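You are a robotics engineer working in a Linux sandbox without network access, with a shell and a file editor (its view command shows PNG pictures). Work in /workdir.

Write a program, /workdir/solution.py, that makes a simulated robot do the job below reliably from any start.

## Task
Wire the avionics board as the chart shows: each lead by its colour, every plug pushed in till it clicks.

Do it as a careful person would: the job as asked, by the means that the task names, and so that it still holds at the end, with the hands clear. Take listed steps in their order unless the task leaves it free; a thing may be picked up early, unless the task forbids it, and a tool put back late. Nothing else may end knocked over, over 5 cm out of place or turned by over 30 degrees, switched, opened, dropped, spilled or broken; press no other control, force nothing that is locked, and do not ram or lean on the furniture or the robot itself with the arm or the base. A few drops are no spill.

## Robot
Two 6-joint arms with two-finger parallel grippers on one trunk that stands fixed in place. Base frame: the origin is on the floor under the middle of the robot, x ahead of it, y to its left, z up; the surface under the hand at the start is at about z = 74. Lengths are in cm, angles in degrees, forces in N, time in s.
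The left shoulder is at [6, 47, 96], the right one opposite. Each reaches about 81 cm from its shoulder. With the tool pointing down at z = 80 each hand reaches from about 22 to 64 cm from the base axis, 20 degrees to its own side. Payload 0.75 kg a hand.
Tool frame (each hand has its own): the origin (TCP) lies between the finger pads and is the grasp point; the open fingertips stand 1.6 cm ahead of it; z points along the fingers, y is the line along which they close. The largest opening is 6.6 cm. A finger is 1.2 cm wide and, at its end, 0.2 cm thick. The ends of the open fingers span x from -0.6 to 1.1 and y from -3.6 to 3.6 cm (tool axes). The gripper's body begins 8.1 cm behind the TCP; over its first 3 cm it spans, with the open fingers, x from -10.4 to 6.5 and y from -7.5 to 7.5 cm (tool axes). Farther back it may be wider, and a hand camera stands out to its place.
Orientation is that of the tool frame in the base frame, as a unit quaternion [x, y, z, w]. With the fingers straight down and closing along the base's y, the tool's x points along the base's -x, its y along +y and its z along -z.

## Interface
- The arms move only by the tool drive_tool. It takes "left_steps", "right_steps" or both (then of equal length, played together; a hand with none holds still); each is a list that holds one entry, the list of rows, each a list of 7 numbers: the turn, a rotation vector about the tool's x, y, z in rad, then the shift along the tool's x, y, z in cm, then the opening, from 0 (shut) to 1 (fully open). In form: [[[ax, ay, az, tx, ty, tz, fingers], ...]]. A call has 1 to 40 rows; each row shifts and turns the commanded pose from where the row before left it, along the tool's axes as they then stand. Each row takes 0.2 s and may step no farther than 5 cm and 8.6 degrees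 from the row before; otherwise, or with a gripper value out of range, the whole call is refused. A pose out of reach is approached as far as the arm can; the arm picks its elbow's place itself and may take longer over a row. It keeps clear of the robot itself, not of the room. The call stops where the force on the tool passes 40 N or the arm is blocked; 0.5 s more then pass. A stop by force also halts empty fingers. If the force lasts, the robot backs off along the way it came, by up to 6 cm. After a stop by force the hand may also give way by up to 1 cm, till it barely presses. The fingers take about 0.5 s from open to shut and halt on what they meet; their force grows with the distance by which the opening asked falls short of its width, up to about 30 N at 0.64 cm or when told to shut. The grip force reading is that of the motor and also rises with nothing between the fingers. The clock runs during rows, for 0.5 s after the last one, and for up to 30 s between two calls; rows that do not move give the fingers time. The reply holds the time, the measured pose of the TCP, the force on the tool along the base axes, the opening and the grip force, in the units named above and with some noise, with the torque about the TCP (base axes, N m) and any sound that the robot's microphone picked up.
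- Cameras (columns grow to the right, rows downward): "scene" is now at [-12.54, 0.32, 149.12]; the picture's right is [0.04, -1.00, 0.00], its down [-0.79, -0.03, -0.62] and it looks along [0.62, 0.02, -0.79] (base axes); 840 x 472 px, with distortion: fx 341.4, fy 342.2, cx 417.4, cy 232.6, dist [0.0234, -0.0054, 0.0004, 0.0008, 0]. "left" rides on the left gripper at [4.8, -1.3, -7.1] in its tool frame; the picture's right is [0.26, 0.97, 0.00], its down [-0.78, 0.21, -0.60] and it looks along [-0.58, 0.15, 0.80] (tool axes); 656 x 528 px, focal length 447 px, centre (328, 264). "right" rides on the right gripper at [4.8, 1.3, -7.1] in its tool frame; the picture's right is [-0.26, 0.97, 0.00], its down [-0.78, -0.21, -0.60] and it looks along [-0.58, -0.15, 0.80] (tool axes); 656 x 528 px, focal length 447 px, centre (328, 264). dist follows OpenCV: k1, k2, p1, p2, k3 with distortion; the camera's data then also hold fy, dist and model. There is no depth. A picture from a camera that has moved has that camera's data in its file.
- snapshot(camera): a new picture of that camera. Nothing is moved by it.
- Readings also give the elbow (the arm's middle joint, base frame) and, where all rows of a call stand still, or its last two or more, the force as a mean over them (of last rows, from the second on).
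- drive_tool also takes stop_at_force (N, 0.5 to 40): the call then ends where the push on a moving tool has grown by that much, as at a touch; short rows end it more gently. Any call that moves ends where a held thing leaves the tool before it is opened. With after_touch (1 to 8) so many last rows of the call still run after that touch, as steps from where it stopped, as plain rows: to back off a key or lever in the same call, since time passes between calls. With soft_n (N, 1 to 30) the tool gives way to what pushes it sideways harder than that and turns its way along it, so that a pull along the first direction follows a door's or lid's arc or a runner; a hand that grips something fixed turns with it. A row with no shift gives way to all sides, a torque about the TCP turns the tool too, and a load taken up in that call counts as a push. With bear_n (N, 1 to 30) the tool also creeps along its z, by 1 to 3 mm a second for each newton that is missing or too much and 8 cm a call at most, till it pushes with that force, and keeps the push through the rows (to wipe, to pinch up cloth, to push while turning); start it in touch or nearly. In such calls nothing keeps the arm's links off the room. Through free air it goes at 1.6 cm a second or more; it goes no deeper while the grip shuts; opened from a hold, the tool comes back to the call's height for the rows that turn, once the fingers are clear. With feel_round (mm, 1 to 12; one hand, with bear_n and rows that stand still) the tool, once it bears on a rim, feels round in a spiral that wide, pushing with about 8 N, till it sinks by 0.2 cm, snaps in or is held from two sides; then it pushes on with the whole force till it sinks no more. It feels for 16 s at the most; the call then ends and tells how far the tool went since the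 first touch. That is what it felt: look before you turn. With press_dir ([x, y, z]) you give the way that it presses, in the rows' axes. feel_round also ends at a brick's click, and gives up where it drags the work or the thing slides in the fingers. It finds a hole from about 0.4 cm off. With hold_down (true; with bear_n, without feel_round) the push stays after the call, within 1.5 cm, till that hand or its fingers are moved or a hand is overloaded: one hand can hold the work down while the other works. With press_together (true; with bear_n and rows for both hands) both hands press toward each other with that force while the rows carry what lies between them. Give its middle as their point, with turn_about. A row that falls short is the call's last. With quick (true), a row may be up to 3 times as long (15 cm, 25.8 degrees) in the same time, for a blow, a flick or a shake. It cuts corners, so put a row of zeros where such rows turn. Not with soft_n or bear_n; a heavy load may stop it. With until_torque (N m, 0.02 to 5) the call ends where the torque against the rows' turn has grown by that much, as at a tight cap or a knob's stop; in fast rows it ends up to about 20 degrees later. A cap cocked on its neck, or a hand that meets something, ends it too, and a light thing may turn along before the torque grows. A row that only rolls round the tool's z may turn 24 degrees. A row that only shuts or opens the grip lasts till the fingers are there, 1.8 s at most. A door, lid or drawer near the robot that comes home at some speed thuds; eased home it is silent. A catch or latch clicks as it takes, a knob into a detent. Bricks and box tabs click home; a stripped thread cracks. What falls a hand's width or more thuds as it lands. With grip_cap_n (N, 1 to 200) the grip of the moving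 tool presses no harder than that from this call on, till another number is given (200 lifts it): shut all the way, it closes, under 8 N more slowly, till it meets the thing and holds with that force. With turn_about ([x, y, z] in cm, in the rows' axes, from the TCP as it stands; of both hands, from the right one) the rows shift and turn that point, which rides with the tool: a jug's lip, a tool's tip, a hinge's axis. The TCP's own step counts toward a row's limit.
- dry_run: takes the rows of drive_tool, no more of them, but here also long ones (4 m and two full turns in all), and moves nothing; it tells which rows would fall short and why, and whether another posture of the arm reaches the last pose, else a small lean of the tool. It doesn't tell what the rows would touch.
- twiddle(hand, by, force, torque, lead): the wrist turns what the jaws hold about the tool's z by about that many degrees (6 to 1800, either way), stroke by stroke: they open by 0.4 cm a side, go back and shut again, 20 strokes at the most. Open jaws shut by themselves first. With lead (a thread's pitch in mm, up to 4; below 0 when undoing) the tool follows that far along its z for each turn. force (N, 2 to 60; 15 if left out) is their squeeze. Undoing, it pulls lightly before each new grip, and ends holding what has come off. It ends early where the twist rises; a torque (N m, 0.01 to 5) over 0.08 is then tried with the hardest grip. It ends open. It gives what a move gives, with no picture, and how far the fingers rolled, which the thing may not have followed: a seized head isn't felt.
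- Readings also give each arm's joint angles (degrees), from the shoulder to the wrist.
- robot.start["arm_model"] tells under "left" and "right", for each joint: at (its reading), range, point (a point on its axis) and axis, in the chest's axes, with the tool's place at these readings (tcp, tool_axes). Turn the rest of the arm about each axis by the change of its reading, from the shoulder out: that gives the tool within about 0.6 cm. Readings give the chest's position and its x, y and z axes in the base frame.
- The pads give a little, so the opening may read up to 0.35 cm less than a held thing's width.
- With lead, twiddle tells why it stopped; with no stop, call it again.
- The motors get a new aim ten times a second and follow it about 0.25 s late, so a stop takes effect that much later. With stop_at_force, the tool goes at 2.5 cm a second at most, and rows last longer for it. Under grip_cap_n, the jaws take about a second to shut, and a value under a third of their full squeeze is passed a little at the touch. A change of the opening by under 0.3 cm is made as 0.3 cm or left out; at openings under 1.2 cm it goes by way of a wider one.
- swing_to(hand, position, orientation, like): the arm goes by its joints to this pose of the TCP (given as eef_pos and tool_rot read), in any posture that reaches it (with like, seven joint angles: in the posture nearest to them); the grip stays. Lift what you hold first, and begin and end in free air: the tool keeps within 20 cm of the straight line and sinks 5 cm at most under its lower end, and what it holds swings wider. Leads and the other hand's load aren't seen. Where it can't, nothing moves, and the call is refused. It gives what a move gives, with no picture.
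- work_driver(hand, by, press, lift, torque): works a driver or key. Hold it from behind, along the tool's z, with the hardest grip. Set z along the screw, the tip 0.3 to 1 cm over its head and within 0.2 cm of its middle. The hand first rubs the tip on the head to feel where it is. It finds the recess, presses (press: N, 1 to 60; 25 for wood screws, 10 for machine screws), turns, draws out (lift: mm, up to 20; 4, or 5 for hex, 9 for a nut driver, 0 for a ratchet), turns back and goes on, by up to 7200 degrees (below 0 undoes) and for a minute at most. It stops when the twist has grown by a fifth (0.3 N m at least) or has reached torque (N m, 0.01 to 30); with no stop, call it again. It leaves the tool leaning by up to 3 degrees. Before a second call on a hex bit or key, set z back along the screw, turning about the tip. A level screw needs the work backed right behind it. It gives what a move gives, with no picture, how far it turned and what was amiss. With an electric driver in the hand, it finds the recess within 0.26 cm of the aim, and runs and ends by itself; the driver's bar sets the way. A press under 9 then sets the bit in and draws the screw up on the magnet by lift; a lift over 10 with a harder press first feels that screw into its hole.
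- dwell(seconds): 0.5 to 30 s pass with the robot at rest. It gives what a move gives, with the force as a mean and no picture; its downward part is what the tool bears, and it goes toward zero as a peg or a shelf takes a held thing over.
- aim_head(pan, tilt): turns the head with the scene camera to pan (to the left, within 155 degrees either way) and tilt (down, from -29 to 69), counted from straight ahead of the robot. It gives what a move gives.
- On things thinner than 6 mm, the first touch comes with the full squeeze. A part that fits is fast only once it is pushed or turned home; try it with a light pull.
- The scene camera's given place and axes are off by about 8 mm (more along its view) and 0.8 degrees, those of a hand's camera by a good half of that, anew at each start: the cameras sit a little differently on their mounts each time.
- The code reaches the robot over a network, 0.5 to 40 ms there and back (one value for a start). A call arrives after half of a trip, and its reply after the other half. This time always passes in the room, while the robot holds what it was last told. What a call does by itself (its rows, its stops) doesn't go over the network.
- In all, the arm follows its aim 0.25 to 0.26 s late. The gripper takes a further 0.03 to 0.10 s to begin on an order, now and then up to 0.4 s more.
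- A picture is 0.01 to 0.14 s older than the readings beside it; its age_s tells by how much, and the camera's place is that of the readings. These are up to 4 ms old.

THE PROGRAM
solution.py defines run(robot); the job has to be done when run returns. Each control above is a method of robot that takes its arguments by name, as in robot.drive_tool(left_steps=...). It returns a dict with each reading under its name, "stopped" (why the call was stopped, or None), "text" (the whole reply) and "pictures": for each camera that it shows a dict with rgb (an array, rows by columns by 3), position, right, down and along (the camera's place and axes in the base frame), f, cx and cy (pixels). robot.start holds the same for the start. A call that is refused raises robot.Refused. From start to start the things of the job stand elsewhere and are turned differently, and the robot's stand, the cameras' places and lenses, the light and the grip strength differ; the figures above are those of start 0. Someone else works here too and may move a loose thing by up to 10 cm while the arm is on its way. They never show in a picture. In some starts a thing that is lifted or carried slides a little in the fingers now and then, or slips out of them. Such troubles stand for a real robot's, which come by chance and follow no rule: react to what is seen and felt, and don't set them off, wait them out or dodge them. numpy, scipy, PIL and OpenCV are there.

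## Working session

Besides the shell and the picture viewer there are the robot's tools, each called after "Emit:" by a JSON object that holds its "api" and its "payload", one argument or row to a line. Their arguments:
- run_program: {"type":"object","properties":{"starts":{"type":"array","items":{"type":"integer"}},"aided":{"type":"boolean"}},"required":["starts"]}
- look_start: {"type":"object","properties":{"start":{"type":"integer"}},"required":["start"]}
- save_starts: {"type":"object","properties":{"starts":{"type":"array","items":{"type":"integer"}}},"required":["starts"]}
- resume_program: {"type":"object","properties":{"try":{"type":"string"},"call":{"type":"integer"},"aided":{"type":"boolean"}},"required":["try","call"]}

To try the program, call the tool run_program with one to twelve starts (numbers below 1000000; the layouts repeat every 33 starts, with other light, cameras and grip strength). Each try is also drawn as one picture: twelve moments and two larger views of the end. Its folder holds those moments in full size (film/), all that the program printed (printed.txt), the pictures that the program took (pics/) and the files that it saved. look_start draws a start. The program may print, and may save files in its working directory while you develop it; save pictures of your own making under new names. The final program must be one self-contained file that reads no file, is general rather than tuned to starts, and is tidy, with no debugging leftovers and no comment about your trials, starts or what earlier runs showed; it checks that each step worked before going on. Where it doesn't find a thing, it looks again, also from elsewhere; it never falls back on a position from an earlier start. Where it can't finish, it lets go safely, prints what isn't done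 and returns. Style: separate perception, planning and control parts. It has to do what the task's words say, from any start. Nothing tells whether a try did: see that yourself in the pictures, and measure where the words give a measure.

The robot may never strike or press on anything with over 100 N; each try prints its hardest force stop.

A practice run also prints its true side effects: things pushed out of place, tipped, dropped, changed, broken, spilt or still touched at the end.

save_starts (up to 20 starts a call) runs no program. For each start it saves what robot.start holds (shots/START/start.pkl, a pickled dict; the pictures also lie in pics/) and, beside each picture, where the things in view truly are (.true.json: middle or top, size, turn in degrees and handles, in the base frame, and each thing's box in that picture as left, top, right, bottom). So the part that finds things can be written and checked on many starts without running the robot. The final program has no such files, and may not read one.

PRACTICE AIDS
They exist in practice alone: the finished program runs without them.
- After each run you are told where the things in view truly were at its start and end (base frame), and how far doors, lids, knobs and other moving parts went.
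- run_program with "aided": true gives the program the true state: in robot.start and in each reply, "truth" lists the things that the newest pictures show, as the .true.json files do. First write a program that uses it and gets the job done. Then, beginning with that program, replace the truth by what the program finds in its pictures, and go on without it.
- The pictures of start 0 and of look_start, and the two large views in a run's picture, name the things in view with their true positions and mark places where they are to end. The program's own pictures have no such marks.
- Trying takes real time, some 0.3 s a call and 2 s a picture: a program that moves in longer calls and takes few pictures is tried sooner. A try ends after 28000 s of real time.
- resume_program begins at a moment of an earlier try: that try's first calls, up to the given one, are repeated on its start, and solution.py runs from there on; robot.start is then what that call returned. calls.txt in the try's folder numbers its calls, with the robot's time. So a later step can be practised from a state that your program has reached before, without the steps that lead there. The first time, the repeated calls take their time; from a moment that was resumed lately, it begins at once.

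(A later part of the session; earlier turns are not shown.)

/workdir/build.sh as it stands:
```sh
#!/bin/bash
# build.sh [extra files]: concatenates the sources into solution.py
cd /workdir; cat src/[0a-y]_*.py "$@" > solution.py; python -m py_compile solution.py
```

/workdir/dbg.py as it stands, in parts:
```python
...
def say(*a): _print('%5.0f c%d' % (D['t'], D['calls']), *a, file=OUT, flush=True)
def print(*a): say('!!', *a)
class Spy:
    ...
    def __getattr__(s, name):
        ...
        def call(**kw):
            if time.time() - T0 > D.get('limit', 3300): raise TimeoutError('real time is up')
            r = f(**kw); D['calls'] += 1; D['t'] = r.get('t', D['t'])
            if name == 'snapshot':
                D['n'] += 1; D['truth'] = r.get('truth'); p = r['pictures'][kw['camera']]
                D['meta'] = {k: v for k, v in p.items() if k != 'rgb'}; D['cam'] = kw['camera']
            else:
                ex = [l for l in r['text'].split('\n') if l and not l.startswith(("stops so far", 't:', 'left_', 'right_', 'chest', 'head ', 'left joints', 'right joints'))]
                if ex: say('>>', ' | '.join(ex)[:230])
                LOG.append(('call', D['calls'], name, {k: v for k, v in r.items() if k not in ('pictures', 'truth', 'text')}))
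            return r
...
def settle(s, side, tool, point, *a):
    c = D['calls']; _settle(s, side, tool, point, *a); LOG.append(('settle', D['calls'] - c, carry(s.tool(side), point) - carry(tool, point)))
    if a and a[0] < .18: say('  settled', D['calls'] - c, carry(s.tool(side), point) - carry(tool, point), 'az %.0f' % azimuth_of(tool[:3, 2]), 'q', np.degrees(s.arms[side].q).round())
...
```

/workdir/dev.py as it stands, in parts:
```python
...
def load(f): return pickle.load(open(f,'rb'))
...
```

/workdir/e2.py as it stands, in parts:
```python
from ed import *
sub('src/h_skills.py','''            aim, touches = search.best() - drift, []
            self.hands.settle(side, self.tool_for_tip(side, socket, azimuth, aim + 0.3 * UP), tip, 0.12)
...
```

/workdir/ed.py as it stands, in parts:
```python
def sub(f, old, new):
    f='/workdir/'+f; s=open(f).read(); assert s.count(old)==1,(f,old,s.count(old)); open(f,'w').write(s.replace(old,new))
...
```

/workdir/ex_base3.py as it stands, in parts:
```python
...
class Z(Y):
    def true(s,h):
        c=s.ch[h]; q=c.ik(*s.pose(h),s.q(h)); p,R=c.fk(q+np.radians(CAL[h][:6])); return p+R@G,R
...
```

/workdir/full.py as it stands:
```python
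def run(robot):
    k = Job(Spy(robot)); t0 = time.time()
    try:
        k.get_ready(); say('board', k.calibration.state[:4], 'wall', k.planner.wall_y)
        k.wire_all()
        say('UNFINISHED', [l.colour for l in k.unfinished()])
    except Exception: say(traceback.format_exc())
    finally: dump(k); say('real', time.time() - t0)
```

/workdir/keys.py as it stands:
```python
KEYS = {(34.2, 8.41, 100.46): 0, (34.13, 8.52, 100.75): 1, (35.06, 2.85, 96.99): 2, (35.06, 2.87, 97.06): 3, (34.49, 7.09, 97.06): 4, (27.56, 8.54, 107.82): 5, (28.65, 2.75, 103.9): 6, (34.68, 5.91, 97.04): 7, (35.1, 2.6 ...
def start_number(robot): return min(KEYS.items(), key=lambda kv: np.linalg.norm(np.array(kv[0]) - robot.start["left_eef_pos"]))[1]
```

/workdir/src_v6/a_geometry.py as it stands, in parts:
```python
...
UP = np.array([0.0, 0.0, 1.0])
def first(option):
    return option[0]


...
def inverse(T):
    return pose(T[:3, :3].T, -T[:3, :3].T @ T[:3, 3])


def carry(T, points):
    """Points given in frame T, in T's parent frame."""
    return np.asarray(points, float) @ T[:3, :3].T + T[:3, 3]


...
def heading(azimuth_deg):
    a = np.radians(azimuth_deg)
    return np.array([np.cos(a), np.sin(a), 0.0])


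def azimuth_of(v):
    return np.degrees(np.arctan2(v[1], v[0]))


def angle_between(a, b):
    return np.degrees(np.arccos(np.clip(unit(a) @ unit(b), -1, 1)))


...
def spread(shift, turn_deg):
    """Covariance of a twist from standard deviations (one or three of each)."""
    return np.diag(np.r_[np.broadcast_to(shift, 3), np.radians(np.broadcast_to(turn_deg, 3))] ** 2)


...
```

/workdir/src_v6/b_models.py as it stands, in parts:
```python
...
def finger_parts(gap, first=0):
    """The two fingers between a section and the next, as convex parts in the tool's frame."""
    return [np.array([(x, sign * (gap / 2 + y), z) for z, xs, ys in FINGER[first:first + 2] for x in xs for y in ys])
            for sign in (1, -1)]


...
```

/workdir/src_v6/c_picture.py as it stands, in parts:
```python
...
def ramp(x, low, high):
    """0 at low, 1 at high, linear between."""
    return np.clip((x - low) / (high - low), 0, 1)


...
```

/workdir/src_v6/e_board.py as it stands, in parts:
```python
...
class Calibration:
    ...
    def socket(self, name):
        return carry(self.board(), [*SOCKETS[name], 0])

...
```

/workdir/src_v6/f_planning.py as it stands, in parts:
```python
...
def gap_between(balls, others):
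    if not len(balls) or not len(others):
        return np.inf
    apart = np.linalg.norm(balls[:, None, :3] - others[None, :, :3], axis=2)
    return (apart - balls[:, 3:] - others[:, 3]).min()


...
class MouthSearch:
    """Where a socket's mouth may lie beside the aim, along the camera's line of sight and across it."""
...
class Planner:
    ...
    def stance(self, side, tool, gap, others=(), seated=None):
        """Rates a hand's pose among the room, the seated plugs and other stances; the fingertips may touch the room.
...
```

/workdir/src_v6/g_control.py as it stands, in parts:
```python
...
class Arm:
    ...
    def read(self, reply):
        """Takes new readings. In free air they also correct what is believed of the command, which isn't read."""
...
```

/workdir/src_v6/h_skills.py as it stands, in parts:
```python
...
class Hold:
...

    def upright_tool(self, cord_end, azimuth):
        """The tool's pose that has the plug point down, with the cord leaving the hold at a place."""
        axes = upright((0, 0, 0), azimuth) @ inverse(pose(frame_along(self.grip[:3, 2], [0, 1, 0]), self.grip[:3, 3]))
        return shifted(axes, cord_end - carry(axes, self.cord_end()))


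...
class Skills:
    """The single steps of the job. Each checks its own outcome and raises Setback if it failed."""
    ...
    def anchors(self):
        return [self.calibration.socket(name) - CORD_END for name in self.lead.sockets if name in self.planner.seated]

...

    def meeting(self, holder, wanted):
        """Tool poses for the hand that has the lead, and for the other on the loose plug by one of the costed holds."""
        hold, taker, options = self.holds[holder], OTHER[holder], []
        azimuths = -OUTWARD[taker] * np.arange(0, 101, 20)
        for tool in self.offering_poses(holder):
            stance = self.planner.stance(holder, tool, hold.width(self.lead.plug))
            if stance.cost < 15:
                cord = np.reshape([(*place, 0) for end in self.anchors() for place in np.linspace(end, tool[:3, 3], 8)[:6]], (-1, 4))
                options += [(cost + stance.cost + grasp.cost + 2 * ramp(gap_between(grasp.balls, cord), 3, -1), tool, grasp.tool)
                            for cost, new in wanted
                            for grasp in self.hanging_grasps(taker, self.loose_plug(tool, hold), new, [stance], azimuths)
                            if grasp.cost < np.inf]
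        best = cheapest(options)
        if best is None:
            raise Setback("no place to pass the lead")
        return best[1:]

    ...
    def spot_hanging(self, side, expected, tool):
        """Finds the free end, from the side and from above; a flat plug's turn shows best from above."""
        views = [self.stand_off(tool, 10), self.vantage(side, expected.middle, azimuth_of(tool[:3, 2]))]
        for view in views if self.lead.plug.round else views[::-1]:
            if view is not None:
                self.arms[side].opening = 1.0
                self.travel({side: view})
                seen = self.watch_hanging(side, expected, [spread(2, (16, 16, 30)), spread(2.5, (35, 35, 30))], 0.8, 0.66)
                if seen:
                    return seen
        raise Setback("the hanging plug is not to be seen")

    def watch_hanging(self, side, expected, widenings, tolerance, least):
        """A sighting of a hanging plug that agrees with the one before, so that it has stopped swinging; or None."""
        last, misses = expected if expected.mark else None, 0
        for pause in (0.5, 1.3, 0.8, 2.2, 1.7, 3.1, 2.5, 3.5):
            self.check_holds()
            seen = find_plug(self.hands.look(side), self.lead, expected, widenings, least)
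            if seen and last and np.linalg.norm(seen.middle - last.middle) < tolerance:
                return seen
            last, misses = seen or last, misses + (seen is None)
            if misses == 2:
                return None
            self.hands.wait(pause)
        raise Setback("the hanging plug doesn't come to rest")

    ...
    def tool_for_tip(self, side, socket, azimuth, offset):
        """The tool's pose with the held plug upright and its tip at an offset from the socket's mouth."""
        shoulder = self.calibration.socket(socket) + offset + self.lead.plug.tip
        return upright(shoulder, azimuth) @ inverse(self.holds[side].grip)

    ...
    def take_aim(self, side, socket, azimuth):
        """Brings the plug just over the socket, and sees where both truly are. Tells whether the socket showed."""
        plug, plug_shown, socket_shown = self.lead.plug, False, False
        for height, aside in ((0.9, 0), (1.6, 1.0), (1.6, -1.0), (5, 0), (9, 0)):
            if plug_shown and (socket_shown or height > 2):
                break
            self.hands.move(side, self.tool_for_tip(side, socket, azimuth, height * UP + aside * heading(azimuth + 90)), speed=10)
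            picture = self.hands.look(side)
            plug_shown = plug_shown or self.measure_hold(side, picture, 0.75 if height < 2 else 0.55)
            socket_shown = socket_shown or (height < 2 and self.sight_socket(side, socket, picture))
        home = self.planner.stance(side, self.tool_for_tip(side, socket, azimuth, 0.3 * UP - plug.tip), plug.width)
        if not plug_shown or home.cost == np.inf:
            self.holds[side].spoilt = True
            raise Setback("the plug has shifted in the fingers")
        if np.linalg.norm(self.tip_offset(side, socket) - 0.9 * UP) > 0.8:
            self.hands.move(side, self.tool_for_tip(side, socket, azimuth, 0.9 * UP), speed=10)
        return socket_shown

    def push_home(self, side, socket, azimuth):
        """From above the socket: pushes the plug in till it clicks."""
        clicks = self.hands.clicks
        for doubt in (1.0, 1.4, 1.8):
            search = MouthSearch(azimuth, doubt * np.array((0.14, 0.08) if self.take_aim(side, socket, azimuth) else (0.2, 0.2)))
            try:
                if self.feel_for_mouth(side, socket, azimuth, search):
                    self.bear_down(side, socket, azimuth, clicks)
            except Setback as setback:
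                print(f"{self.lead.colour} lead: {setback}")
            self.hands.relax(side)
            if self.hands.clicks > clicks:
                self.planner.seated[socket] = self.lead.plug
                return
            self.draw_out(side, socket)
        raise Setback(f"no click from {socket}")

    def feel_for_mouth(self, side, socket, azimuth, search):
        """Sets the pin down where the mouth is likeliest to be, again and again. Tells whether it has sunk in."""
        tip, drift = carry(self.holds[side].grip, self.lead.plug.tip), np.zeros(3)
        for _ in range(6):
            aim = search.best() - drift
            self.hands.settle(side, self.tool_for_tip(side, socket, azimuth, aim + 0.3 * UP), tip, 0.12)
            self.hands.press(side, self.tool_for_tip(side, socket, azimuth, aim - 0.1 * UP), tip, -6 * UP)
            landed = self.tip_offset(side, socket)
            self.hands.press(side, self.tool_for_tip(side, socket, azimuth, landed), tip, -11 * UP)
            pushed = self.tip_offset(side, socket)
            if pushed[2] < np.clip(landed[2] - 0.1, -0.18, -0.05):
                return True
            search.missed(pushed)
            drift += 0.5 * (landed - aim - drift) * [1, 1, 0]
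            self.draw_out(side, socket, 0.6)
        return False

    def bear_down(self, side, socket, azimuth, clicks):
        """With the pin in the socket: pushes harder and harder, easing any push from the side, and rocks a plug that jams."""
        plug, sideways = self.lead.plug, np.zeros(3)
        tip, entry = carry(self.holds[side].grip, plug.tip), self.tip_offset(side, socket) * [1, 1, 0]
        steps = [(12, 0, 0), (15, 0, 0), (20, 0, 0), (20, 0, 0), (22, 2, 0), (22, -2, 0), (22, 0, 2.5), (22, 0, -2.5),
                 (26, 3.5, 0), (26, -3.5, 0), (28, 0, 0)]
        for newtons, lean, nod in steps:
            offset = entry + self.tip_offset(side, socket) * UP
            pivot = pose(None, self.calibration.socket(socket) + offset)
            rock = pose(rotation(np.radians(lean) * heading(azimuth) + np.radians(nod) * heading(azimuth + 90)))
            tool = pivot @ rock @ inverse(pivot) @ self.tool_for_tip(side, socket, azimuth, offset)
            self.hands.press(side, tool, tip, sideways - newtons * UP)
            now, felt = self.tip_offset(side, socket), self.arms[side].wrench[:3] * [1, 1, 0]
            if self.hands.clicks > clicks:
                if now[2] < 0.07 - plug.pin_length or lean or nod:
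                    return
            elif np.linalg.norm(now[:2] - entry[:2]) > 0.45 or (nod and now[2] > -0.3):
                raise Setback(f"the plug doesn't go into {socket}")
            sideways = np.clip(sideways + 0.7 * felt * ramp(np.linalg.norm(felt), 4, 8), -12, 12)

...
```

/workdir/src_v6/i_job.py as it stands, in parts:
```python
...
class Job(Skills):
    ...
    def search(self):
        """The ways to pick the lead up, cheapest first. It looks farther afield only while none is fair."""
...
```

```bash
cd /workdir && cat > t61.py <<'EOF'
from dev import *
import re
for d in sorted(glob.glob('runs/01[789]_start*')+glob.glob('runs/02*_start*')):
    if len(sys.argv)>1 and d[5:8] not in sys.argv[1:]: continue
    if d[5:] in('018_start23','017_start15'): continue
    L=open(d+'/dbg.txt').read().split('\n'); seq=[]; cur=None
    def flush():
        if len(seq)>=7: print(d[6:8]+'_'+d[14:],*cur,' '.join(seq)[:230])
        seq.clear()
    for l in L:
        m=re.search(r'(\d+) c\d+ PLUG_IN (\w+) (\w+) (.*)',l)
        if m: flush(); cur=m.group(1,2,3,4)
        m=re.search(r'press \[(.*?)\] tip \[(.*?)\]',l)
        if m:
            f=float(m.group(1).split()[2]); z=float(m.group(2).split()[2])
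            if f==-6: seq.append('|')
            if f<0: seq.append('%d'%round(-100*z))
        if 'snap' in l: seq.append('*')
        if '!!' in l and seq: seq.append('X')
    flush()
EOF
python t61.py | awk '{n=0; for(i=1;i<=NF;i++) if($i=="|")n++; if(n>1||NF>13)print}' | cut -c1-200
```

```text
17_0 275 yellow left AILERON | 4 5 | 25 76 100 * 143
17_0 398 blue right FLAP | -2 -2 | -4 -2 | 4 11 | 13 24 37 57 X X
17_0 635 white left RECEIVER | -4 -2 | -3 19 39 * 85
17_0 790 purple right SENSOR | 20 37 47 50 * 90 X X X
17_0 835 purple right SENSOR | 17 35 44 47 * 87 X X X
17_0 1003 red right SERVO V | 5 42 59 * 96 X X X * * *
17_1 179 green right RUDDER | -3 -1 | 26 77 * 125 131 131 132 149
17_1 446 white right RADIO | 3 5 | -7 -5 | 0 31 42 51 * 87
17_11 313 yellow left AILERON | 8 10 | 2 14 38 75 88 88 93 * 143
17_11 424 blue right FLAP | 33 75 78 80 85 91 * 172
17_11 513 white left RECEIVER | -1 -1 | -1 24 43 * 90
17_14 377 blue right FLAP | 9 11 | 27 77 101 * 147
17_21 102 orange left ELEVATOR | 2 2 | 3 14 46 87 * 141
17_21 442 white right RADIO | 16 18 | 30 50 59 * 106
17_22 82 orange right CH3 | 16 17 | 30 84 98 * 144
17_22 586 purple right SENSOR | 26 48 57 * 98 X X X
17_22 632 purple right SENSOR | 8 9 | 26 49 54 * 94 X X X
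17_22 940 purple right TILT SENSOR | 24 46 48 * 90 X X X
17_22 984 purple right SENSOR | 21 48 53 * 96 X X X
17_22 1106 purple right SENSOR | 23 46 54 * 96 X X X
17_24 464 white left RADIO | 5 5 | 5 38 51 * 92
17_24 559 purple right TILT SENSOR | 16 38 47 * 91 X X X
17_24 980 black left 5 V | 31 57 * 102 X X X X X X X * * *
17_4 360 blue right FLAP | 24 58 91 110 * 154 X X X X X X X X X X * * *
17_6 633 purple right SENSOR | 1 0 | 18 43 * 87
17_8 474 white left RECEIVER | 15 28 31 * 78 80 80 82
17_8 557 purple right SENSOR | 1 0 | 2 27 51 * 93
17_8 725 black left 5 V | 17 42 * 84 89 89 89 106
17_9 191 green right RUDDER | 9 9 | 31 70 100 110 * 150
18_0 83 orange right CH3 | 14 17 | 33 83 94 101 * 141
18_0 113 orange left ELEVATOR | 38 75 87 92 97 99 * 138
18_0 381 yellow left AILERON | 10 12 | 1 3 | 23 84 99 * 143
18_0 460 blue right CH4 | 2 13 14 75 84 89 90 * 150
18_0 682 white left RECEIVER | 10 11 | 3 35 43 * 92
18_0 1113 red right SERVO V | 37 83 85 86 88 88 * 145
18_11 191 orange left ELEVATOR | 27 88 106 125 126 128 146 145 * 150
18_11 348 blue right CH4 | 45 81 95 100 107 129 * 144
18_15 256 yellow right CH1 | 3 5 | 26 77 94 * 143
18_22 379 blue right FLAP | 34 82 99 127 130 130 132 128 131 128 * 135
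18_24 369 blue right FLAP | 38 79 93 98 102 103 * 152
18_24 828 red right SERVO V | 23 52 57 65 70 * 111
18_26 366 red right 6 V | 6 6 | 26 50 57 * 98
18_26 445 blue right CH4 | 18 78 97 100 101 102 * 164
18_27 197 green right RUDDER | 3 10 | 5 4 | 45 90 97 * 139
18_28 161 green left CH2 | 32 86 98 99 102 107 * 176
18_29 558 white right RADIO | 21 40 75 76 76 76 * 75
18_29 1011 red right SERVO V | 27 52 61 89 90 90 * 97
18_4 86 orange right CH3 | 44 89 96 102 110 113 * 164
18_4 267 black right LOGIC V | 18 20 20 21 22 22 89 X X
18_4 659 white left RECEIVER | 2 3 | 20 44 49 * 93 X
18_8 112 black left LOGIC V | 17 44 * 90 91 91 91 116
18_8 420 blue left CH4 | -5 -2 | 6 8 | 9 14 | 14 15 | 15 18 25 30 34 35 50 57 68 76 X X
18_8 508 blue left CH4 | 20 65 75 84 89 89 103 105 113 120 146 156 * 175
```

```bash
cd /workdir && cat > p2.py <<'EOF'
from ed import *
f='src/h_skills.py'
sub(f,'''    def upright_tool(self, cord_end, azimuth):''','''    def overhang(self):
        """How far the fingertips stand out past the plug's shoulder, where they would meet the socket first."""
        return carry(inverse(self.grip), np.vstack(finger_parts(0)) * [1, 0, 1])[:, 2].max()

    def upright_tool(self, cord_end, azimuth):''')
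sub(f,'''        if not plug_shown or home.cost == np.inf:''','''        if not plug_shown or home.cost == np.inf or self.holds[side].overhang() > 0:''')
sub(f,'''[spread(2, (16, 16, 30)), spread(2.5, (35, 35, 30))], 0.8, 0.66)''','''[spread(1.6, (16, 16, 30)), spread(1.6, (35, 35, 30))], 0.8, 0.66)''')
sub(f,'''self.lead, expected, widenings, least)
            if seen and last''','''self.lead, expected, widenings[:1 + misses], least)
            if seen and last''')
sub(f,'''or (nod and now[2] > -0.3):''','''or (newtons >= 20 and now[2] > -0.3):''')
sub(f,'''                cord = np.reshape([(*place, 0) for end in self.anchors() for place in np.linspace(end, tool[:3, 3], 8)[:6]], (-1, 4))
                options += [(cost + stance.cost + grasp.cost + 2 * ramp(gap_between(grasp.balls, cord), 3, -1), tool, grasp.tool)
''','''                options += [(cost + stance.cost + grasp.cost + self.entanglement(grasp, tool), tool, grasp.tool)
''')
sub(f,'''    def meeting(self, holder, wanted):''','''    def entanglement(self, grasp, holding_tool):
        """Cost of taking a plug with the cord from the seated end near the hand, or running back under it."""
        cost = 0.0
        for anchor in self.anchors():
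            cord = np.column_stack([np.linspace(anchor, holding_tool[:3, 3], 8)[:6], np.zeros(6)])
            bearing = angle_between((anchor - grasp.tool[:3, 3]) * [1, 1, 0], grasp.tool[:3, 2] * [1, 1, 0])
            cost += 2 * ramp(gap_between(grasp.balls, cord), 3, -1) + 10 * ramp(bearing, 100, 150)
        return cost

    def meeting(self, holder, wanted):''')
sub(f,'''        for doubt in (1.0, 1.4, 1.8):
            search =''','''        for doubt, brushing in ((1.0, None), (1.4, 0), (1.8, 90)):
            if brushing is not None:
                self.brush_over(side, socket, azimuth, azimuth + brushing)
            search =''')
sub(f,'''    def feel_for_mouth(self, side''','''    def brush_over(self, side, socket, azimuth, bearing):
        """Draws the pin low along the mouth's edge, which pushes away a cord that lies on the socket."""
        tip = carry(self.holds[side].grip, self.lead.plug.tip)
        tools = [self.tool_for_tip(side, socket, azimuth, along * heading(bearing) + 0.5 * heading(bearing + 90) + height * UP)
                 for along, height in ((-1.2, 1.5), (-1.2, 0.1), (1.3, 0.1), (0.8, 1.5))]
        if all(self.planner.stance(side, tool, self.arms[side].gap).cost < np.inf for tool in tools):
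            for tool in tools:
                self.hands.settle(side, tool, tip, 0.15, 2)

    def feel_for_mouth(self, side''')
EOF
python p2.py && ./build.sh dbg.py full.py && sed -i "s/D.get('limit', 3300)/D.get('limit', 4200)/" dbg.py && cat fake.py | head -120
```

```text
# kinematic stand-in for the robot: catches plain programming and planning errors before a real run
exec(open('dev.py').read())
N=int(sys.argv[2]); d=load(f'shots/{N}/start.pkl')
class Fake:
    start=d
    class Refused(Exception): pass
    def __init__(s): s.r={k:v for k,v in d.items() if k!='pictures'}; s.r['stopped']=None; s.r['text']=''; s.ch={h:Chain(d['arm_model'][h],pose(None,[0,0,96])) for h in SIDES}; s.M={h:inverse(read_tool(d,h))@Picture(d['pictures'][h]).pose for h in SIDES}
    def snapshot(s,camera):
        p=dict(d['pictures'][camera])
        if camera in SIDES: T=read_tool(s.r,camera)@s.M[camera]; p.update(right=T[:3,0],down=T[:3,1],along=T[:3,2],position=T[:3,3])
        return {'pictures':{camera:p}}
    def aim_head(s,**k): return s.r
    def dwell(s,**k): return s.r
    def drive_tool(s,**k):
        for h in SIDES:
            if h+'_steps' in k:
                T=read_tool(s.r,h); q=np.radians(s.r[h+'_joint angles']); m=s.ch[h].moving; assert len(k[h+'_steps'][0])<=40
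                for w in k[h+'_steps'][0]: T=nudged(T,np.r_[w[3:6],w[:3]]); q[m]=s.ch[h].solve(T,q[m])
                s.r[h+'_eef_pos']=T[:3,3]; s.r[h+'_tool_rot']=Rotation.from_matrix(T[:3,:3]).as_quat(); s.r[h+'_joint angles']=np.degrees(q); s.r[h+'_finger_gap']=w[6]*6.6 or GAP[h]
        s.r['t']+=.5+.2*len(k.get('left_steps',k.get('right_steps'))[0]); s.r['heard']='snap'
        return dict(s.r)
Arm.LAG_BACK=Arm.LAG_FORTH=np.zeros(6)
Calibration.observe=lambda *a:9
find_mouth=lambda *a:np.zeros(2)
fit_fingers=lambda p,m,g:(m,spread(.01,.01))
colour_gains=lambda *a:np.ones(3)
find_plug=lambda p,l,e,*a:Sighting(e.pose,spread(.1,2),1)
if len(sys.argv)>3: CHART=tuple(next(l for l in CHART if l.colour==c) for c in sys.argv[3].split(','))
TAG=sys.argv[4] if len(sys.argv)>4 else ''
exec(open('keys.py').read()); start_number=lambda r:N; clutter=lambda *a:0
lying_plugs=lambda p,l,z:[Sighting(pose(frame_along([-1,0,0],[0,-1,0]),(27,32 if l.colour in 'orange yellow white black' else -40,74.6)),spread(.1,2),1)]
exec(open('dbg.py').read().replace("'dbg.txt'","'fake/%d%s.txt'"%(N,TAG)).replace("pickle.dump((LOG, st), open(name, 'wb'))","pass")); GAP={}
_c=Skills.close_on
def c_(s,side,hold): GAP[side]=hold.width(s.lead.plug)-.15; _c(s,side,hold)
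Skills.close_on=c_
exec(open(sys.argv[1]).read()); t=time.time(); run(Fake()); print('cpu',time.time()-t)
```

```bash
cd /workdir && cat > p3.py <<'EOF'
from ed import *
f='src/h_skills.py'
sub(f,'''            if brushing is not None:
                self.brush_over(side, socket, azimuth, azimuth + brushing)
            search = MouthSearch(azimuth, doubt * np.array((0.14, 0.08) if self.take_aim(side, socket, azimuth) else (0.2, 0.2)))
''','''            search = MouthSearch(azimuth, doubt * np.array((0.14, 0.08) if self.take_aim(side, socket, azimuth) else (0.2, 0.2)))
            if brushing is not None:
                self.brush_over(side, socket, azimuth, azimuth + brushing)
''')
EOF
python p3.py; cat >> dbg.py <<'EOF'
_meeting = Skills.meeting
def meeting(s, holder, wanted):
    high, low = _meeting(s, holder, wanted)
    for a in s.anchors():
        say('  meet from anchor', (low[:3, 3] - a).round(), 'taker az %.0f' % azimuth_of(low[:3, 2]), 'holder az %.0f' % azimuth_of(high[:3, 2]), 'rel %.0f' % ((azimuth_of(a - low[:3, 3]) - azimuth_of(low[:3, 2]) + 180) % 360 - 180))
    return high, low
Skills.meeting = meeting
EOF
python - <<'EOF'
import pickle,glob,json
for n in range(33):
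    t=json.load(open(glob.glob(f'/workdir/shots/{n}/pics/*scene*.true.json')[0]))
    t=t if isinstance(t,list) else t.get('things',t)
    print(n,[x['centre'][:2] for x in t if 'board' in x['name'] or 'flight' in x['name']][:1],end='; ')
EOF
```

```text
0 []; 1 []; 2 []; 3 []; 4 []; 5 []; 6 []; 7 []; 8 []; 9 []; 10 []; 11 []; 12 []; 13 []; 14 []; 15 []; 16 []; 17 []; 18 []; 19 []; 20 []; 21 []; 22 []; 23 []; 24 []; 25 []; 26 []; 27 []; 28 []; 29 []; 30 []; 31 []; 32 []; 
```

```bash
cd /workdir && grep -h "board" runs/01[5678]_start*/dbg.txt /dev/null | head -0; for d in runs/01[678]_start*; do echo -n "${d#*start}:$(grep -m1 ' board ' $d/dbg.txt | sed 's/.*\[ *//; s/  */ /g' | cut -d' ' -f1,2 | awk '{printf "%.0f,%.0f",$1,$2}') "; done; echo; (for n in 28 11 22; do python fake.py full.py $n; done) > /dev/null & (for n in 4 0 24; do python fake.py full.py $n; done) >/dev/null; wait; for n in 28 11 22 4 0 24; do echo "== $n $(grep -c 'RESULT.*True' fake/$n.txt)"; grep -E "meet from|PLUG_IN (blue|purple)|!!|Error" fake/$n.txt | cut -c12-120; done
```

```text
0:48,-4 1:48,-4 10:43,-9 11:48,-4 17:43,-4 18:43,-14 2:39,-4 23:48,-9 4:38,-4 6:38,-4 8:38,-4 9:38,-4 0:48,-4 1:48,-4 11:48,-4 14:43,-9 15:49,-4 21:49,-5 22:49,-9 24:48,-5 4:38,-4 6:38,-4 8:38,-4 9:38,-4 0:48,-4 11:48,-4 15:49,-4 22:49,-9 23:48,-9 24:48,-5 26:43,-8 27:38,-4 28:48,-9 29:48,-4 4:38,-4 8:38,-4 
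== 28 8
PLUG_IN blue right CH4
  meet from anchor [-8. -5.  6.] taker az 80 holder az -80 rel -47
PLUG_IN blue right FLAP
PLUG_IN purple right SENSOR
  meet from anchor [-8. -5.  6.] taker az 80 holder az -100 rel -47
PLUG_IN purple right TILT SENSOR
!! cpu 80.81995606422424
== 11 8
PLUG_IN blue left CH4
PLUG_IN blue right FLAP
PLUG_IN purple right TILT SENSOR
  meet from anchor [-9. -1.  6.] taker az 80 holder az -100 rel -77
PLUG_IN purple right SENSOR
!! cpu 78.32224440574646
== 22 8
PLUG_IN blue right CH4
  meet from anchor [-9. -1.  6.] taker az 80 holder az -100 rel -77
PLUG_IN blue right FLAP
PLUG_IN purple right SENSOR
  meet from anchor [-9. -1.  6.] taker az 80 holder az -100 rel -77
PLUG_IN purple right TILT SENSOR
!! cpu 86.8099513053894
== 4 8
PLUG_IN blue left CH4
PLUG_IN blue right FLAP
PLUG_IN purple left TILT SENSOR
PLUG_IN purple right SENSOR
!! cpu 83.67456936836243
== 0 8
PLUG_IN blue right CH4
  meet from anchor [-8. -5.  6.] taker az 80 holder az -80 rel -47
PLUG_IN blue right FLAP
PLUG_IN purple right TILT SENSOR
  meet from anchor [-9. -1.  6.] taker az 80 holder az -100 rel -77
PLUG_IN purple right SENSOR
!! cpu 77.28622364997864
== 24 8
PLUG_IN blue left CH4
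PLUG_IN blue right FLAP
PLUG_IN purple right TILT SENSOR
  meet from anchor [-9. -1.  6.] taker az 80 holder az -100 rel -77
PLUG_IN purple right SENSOR
!! cpu 92.67893505096436
```

```bash
cd /workdir && ./build.sh dbg.py full.py && python -c "import ast;ast.parse(open('solution.py').read())"
```

```text
(no output)
```

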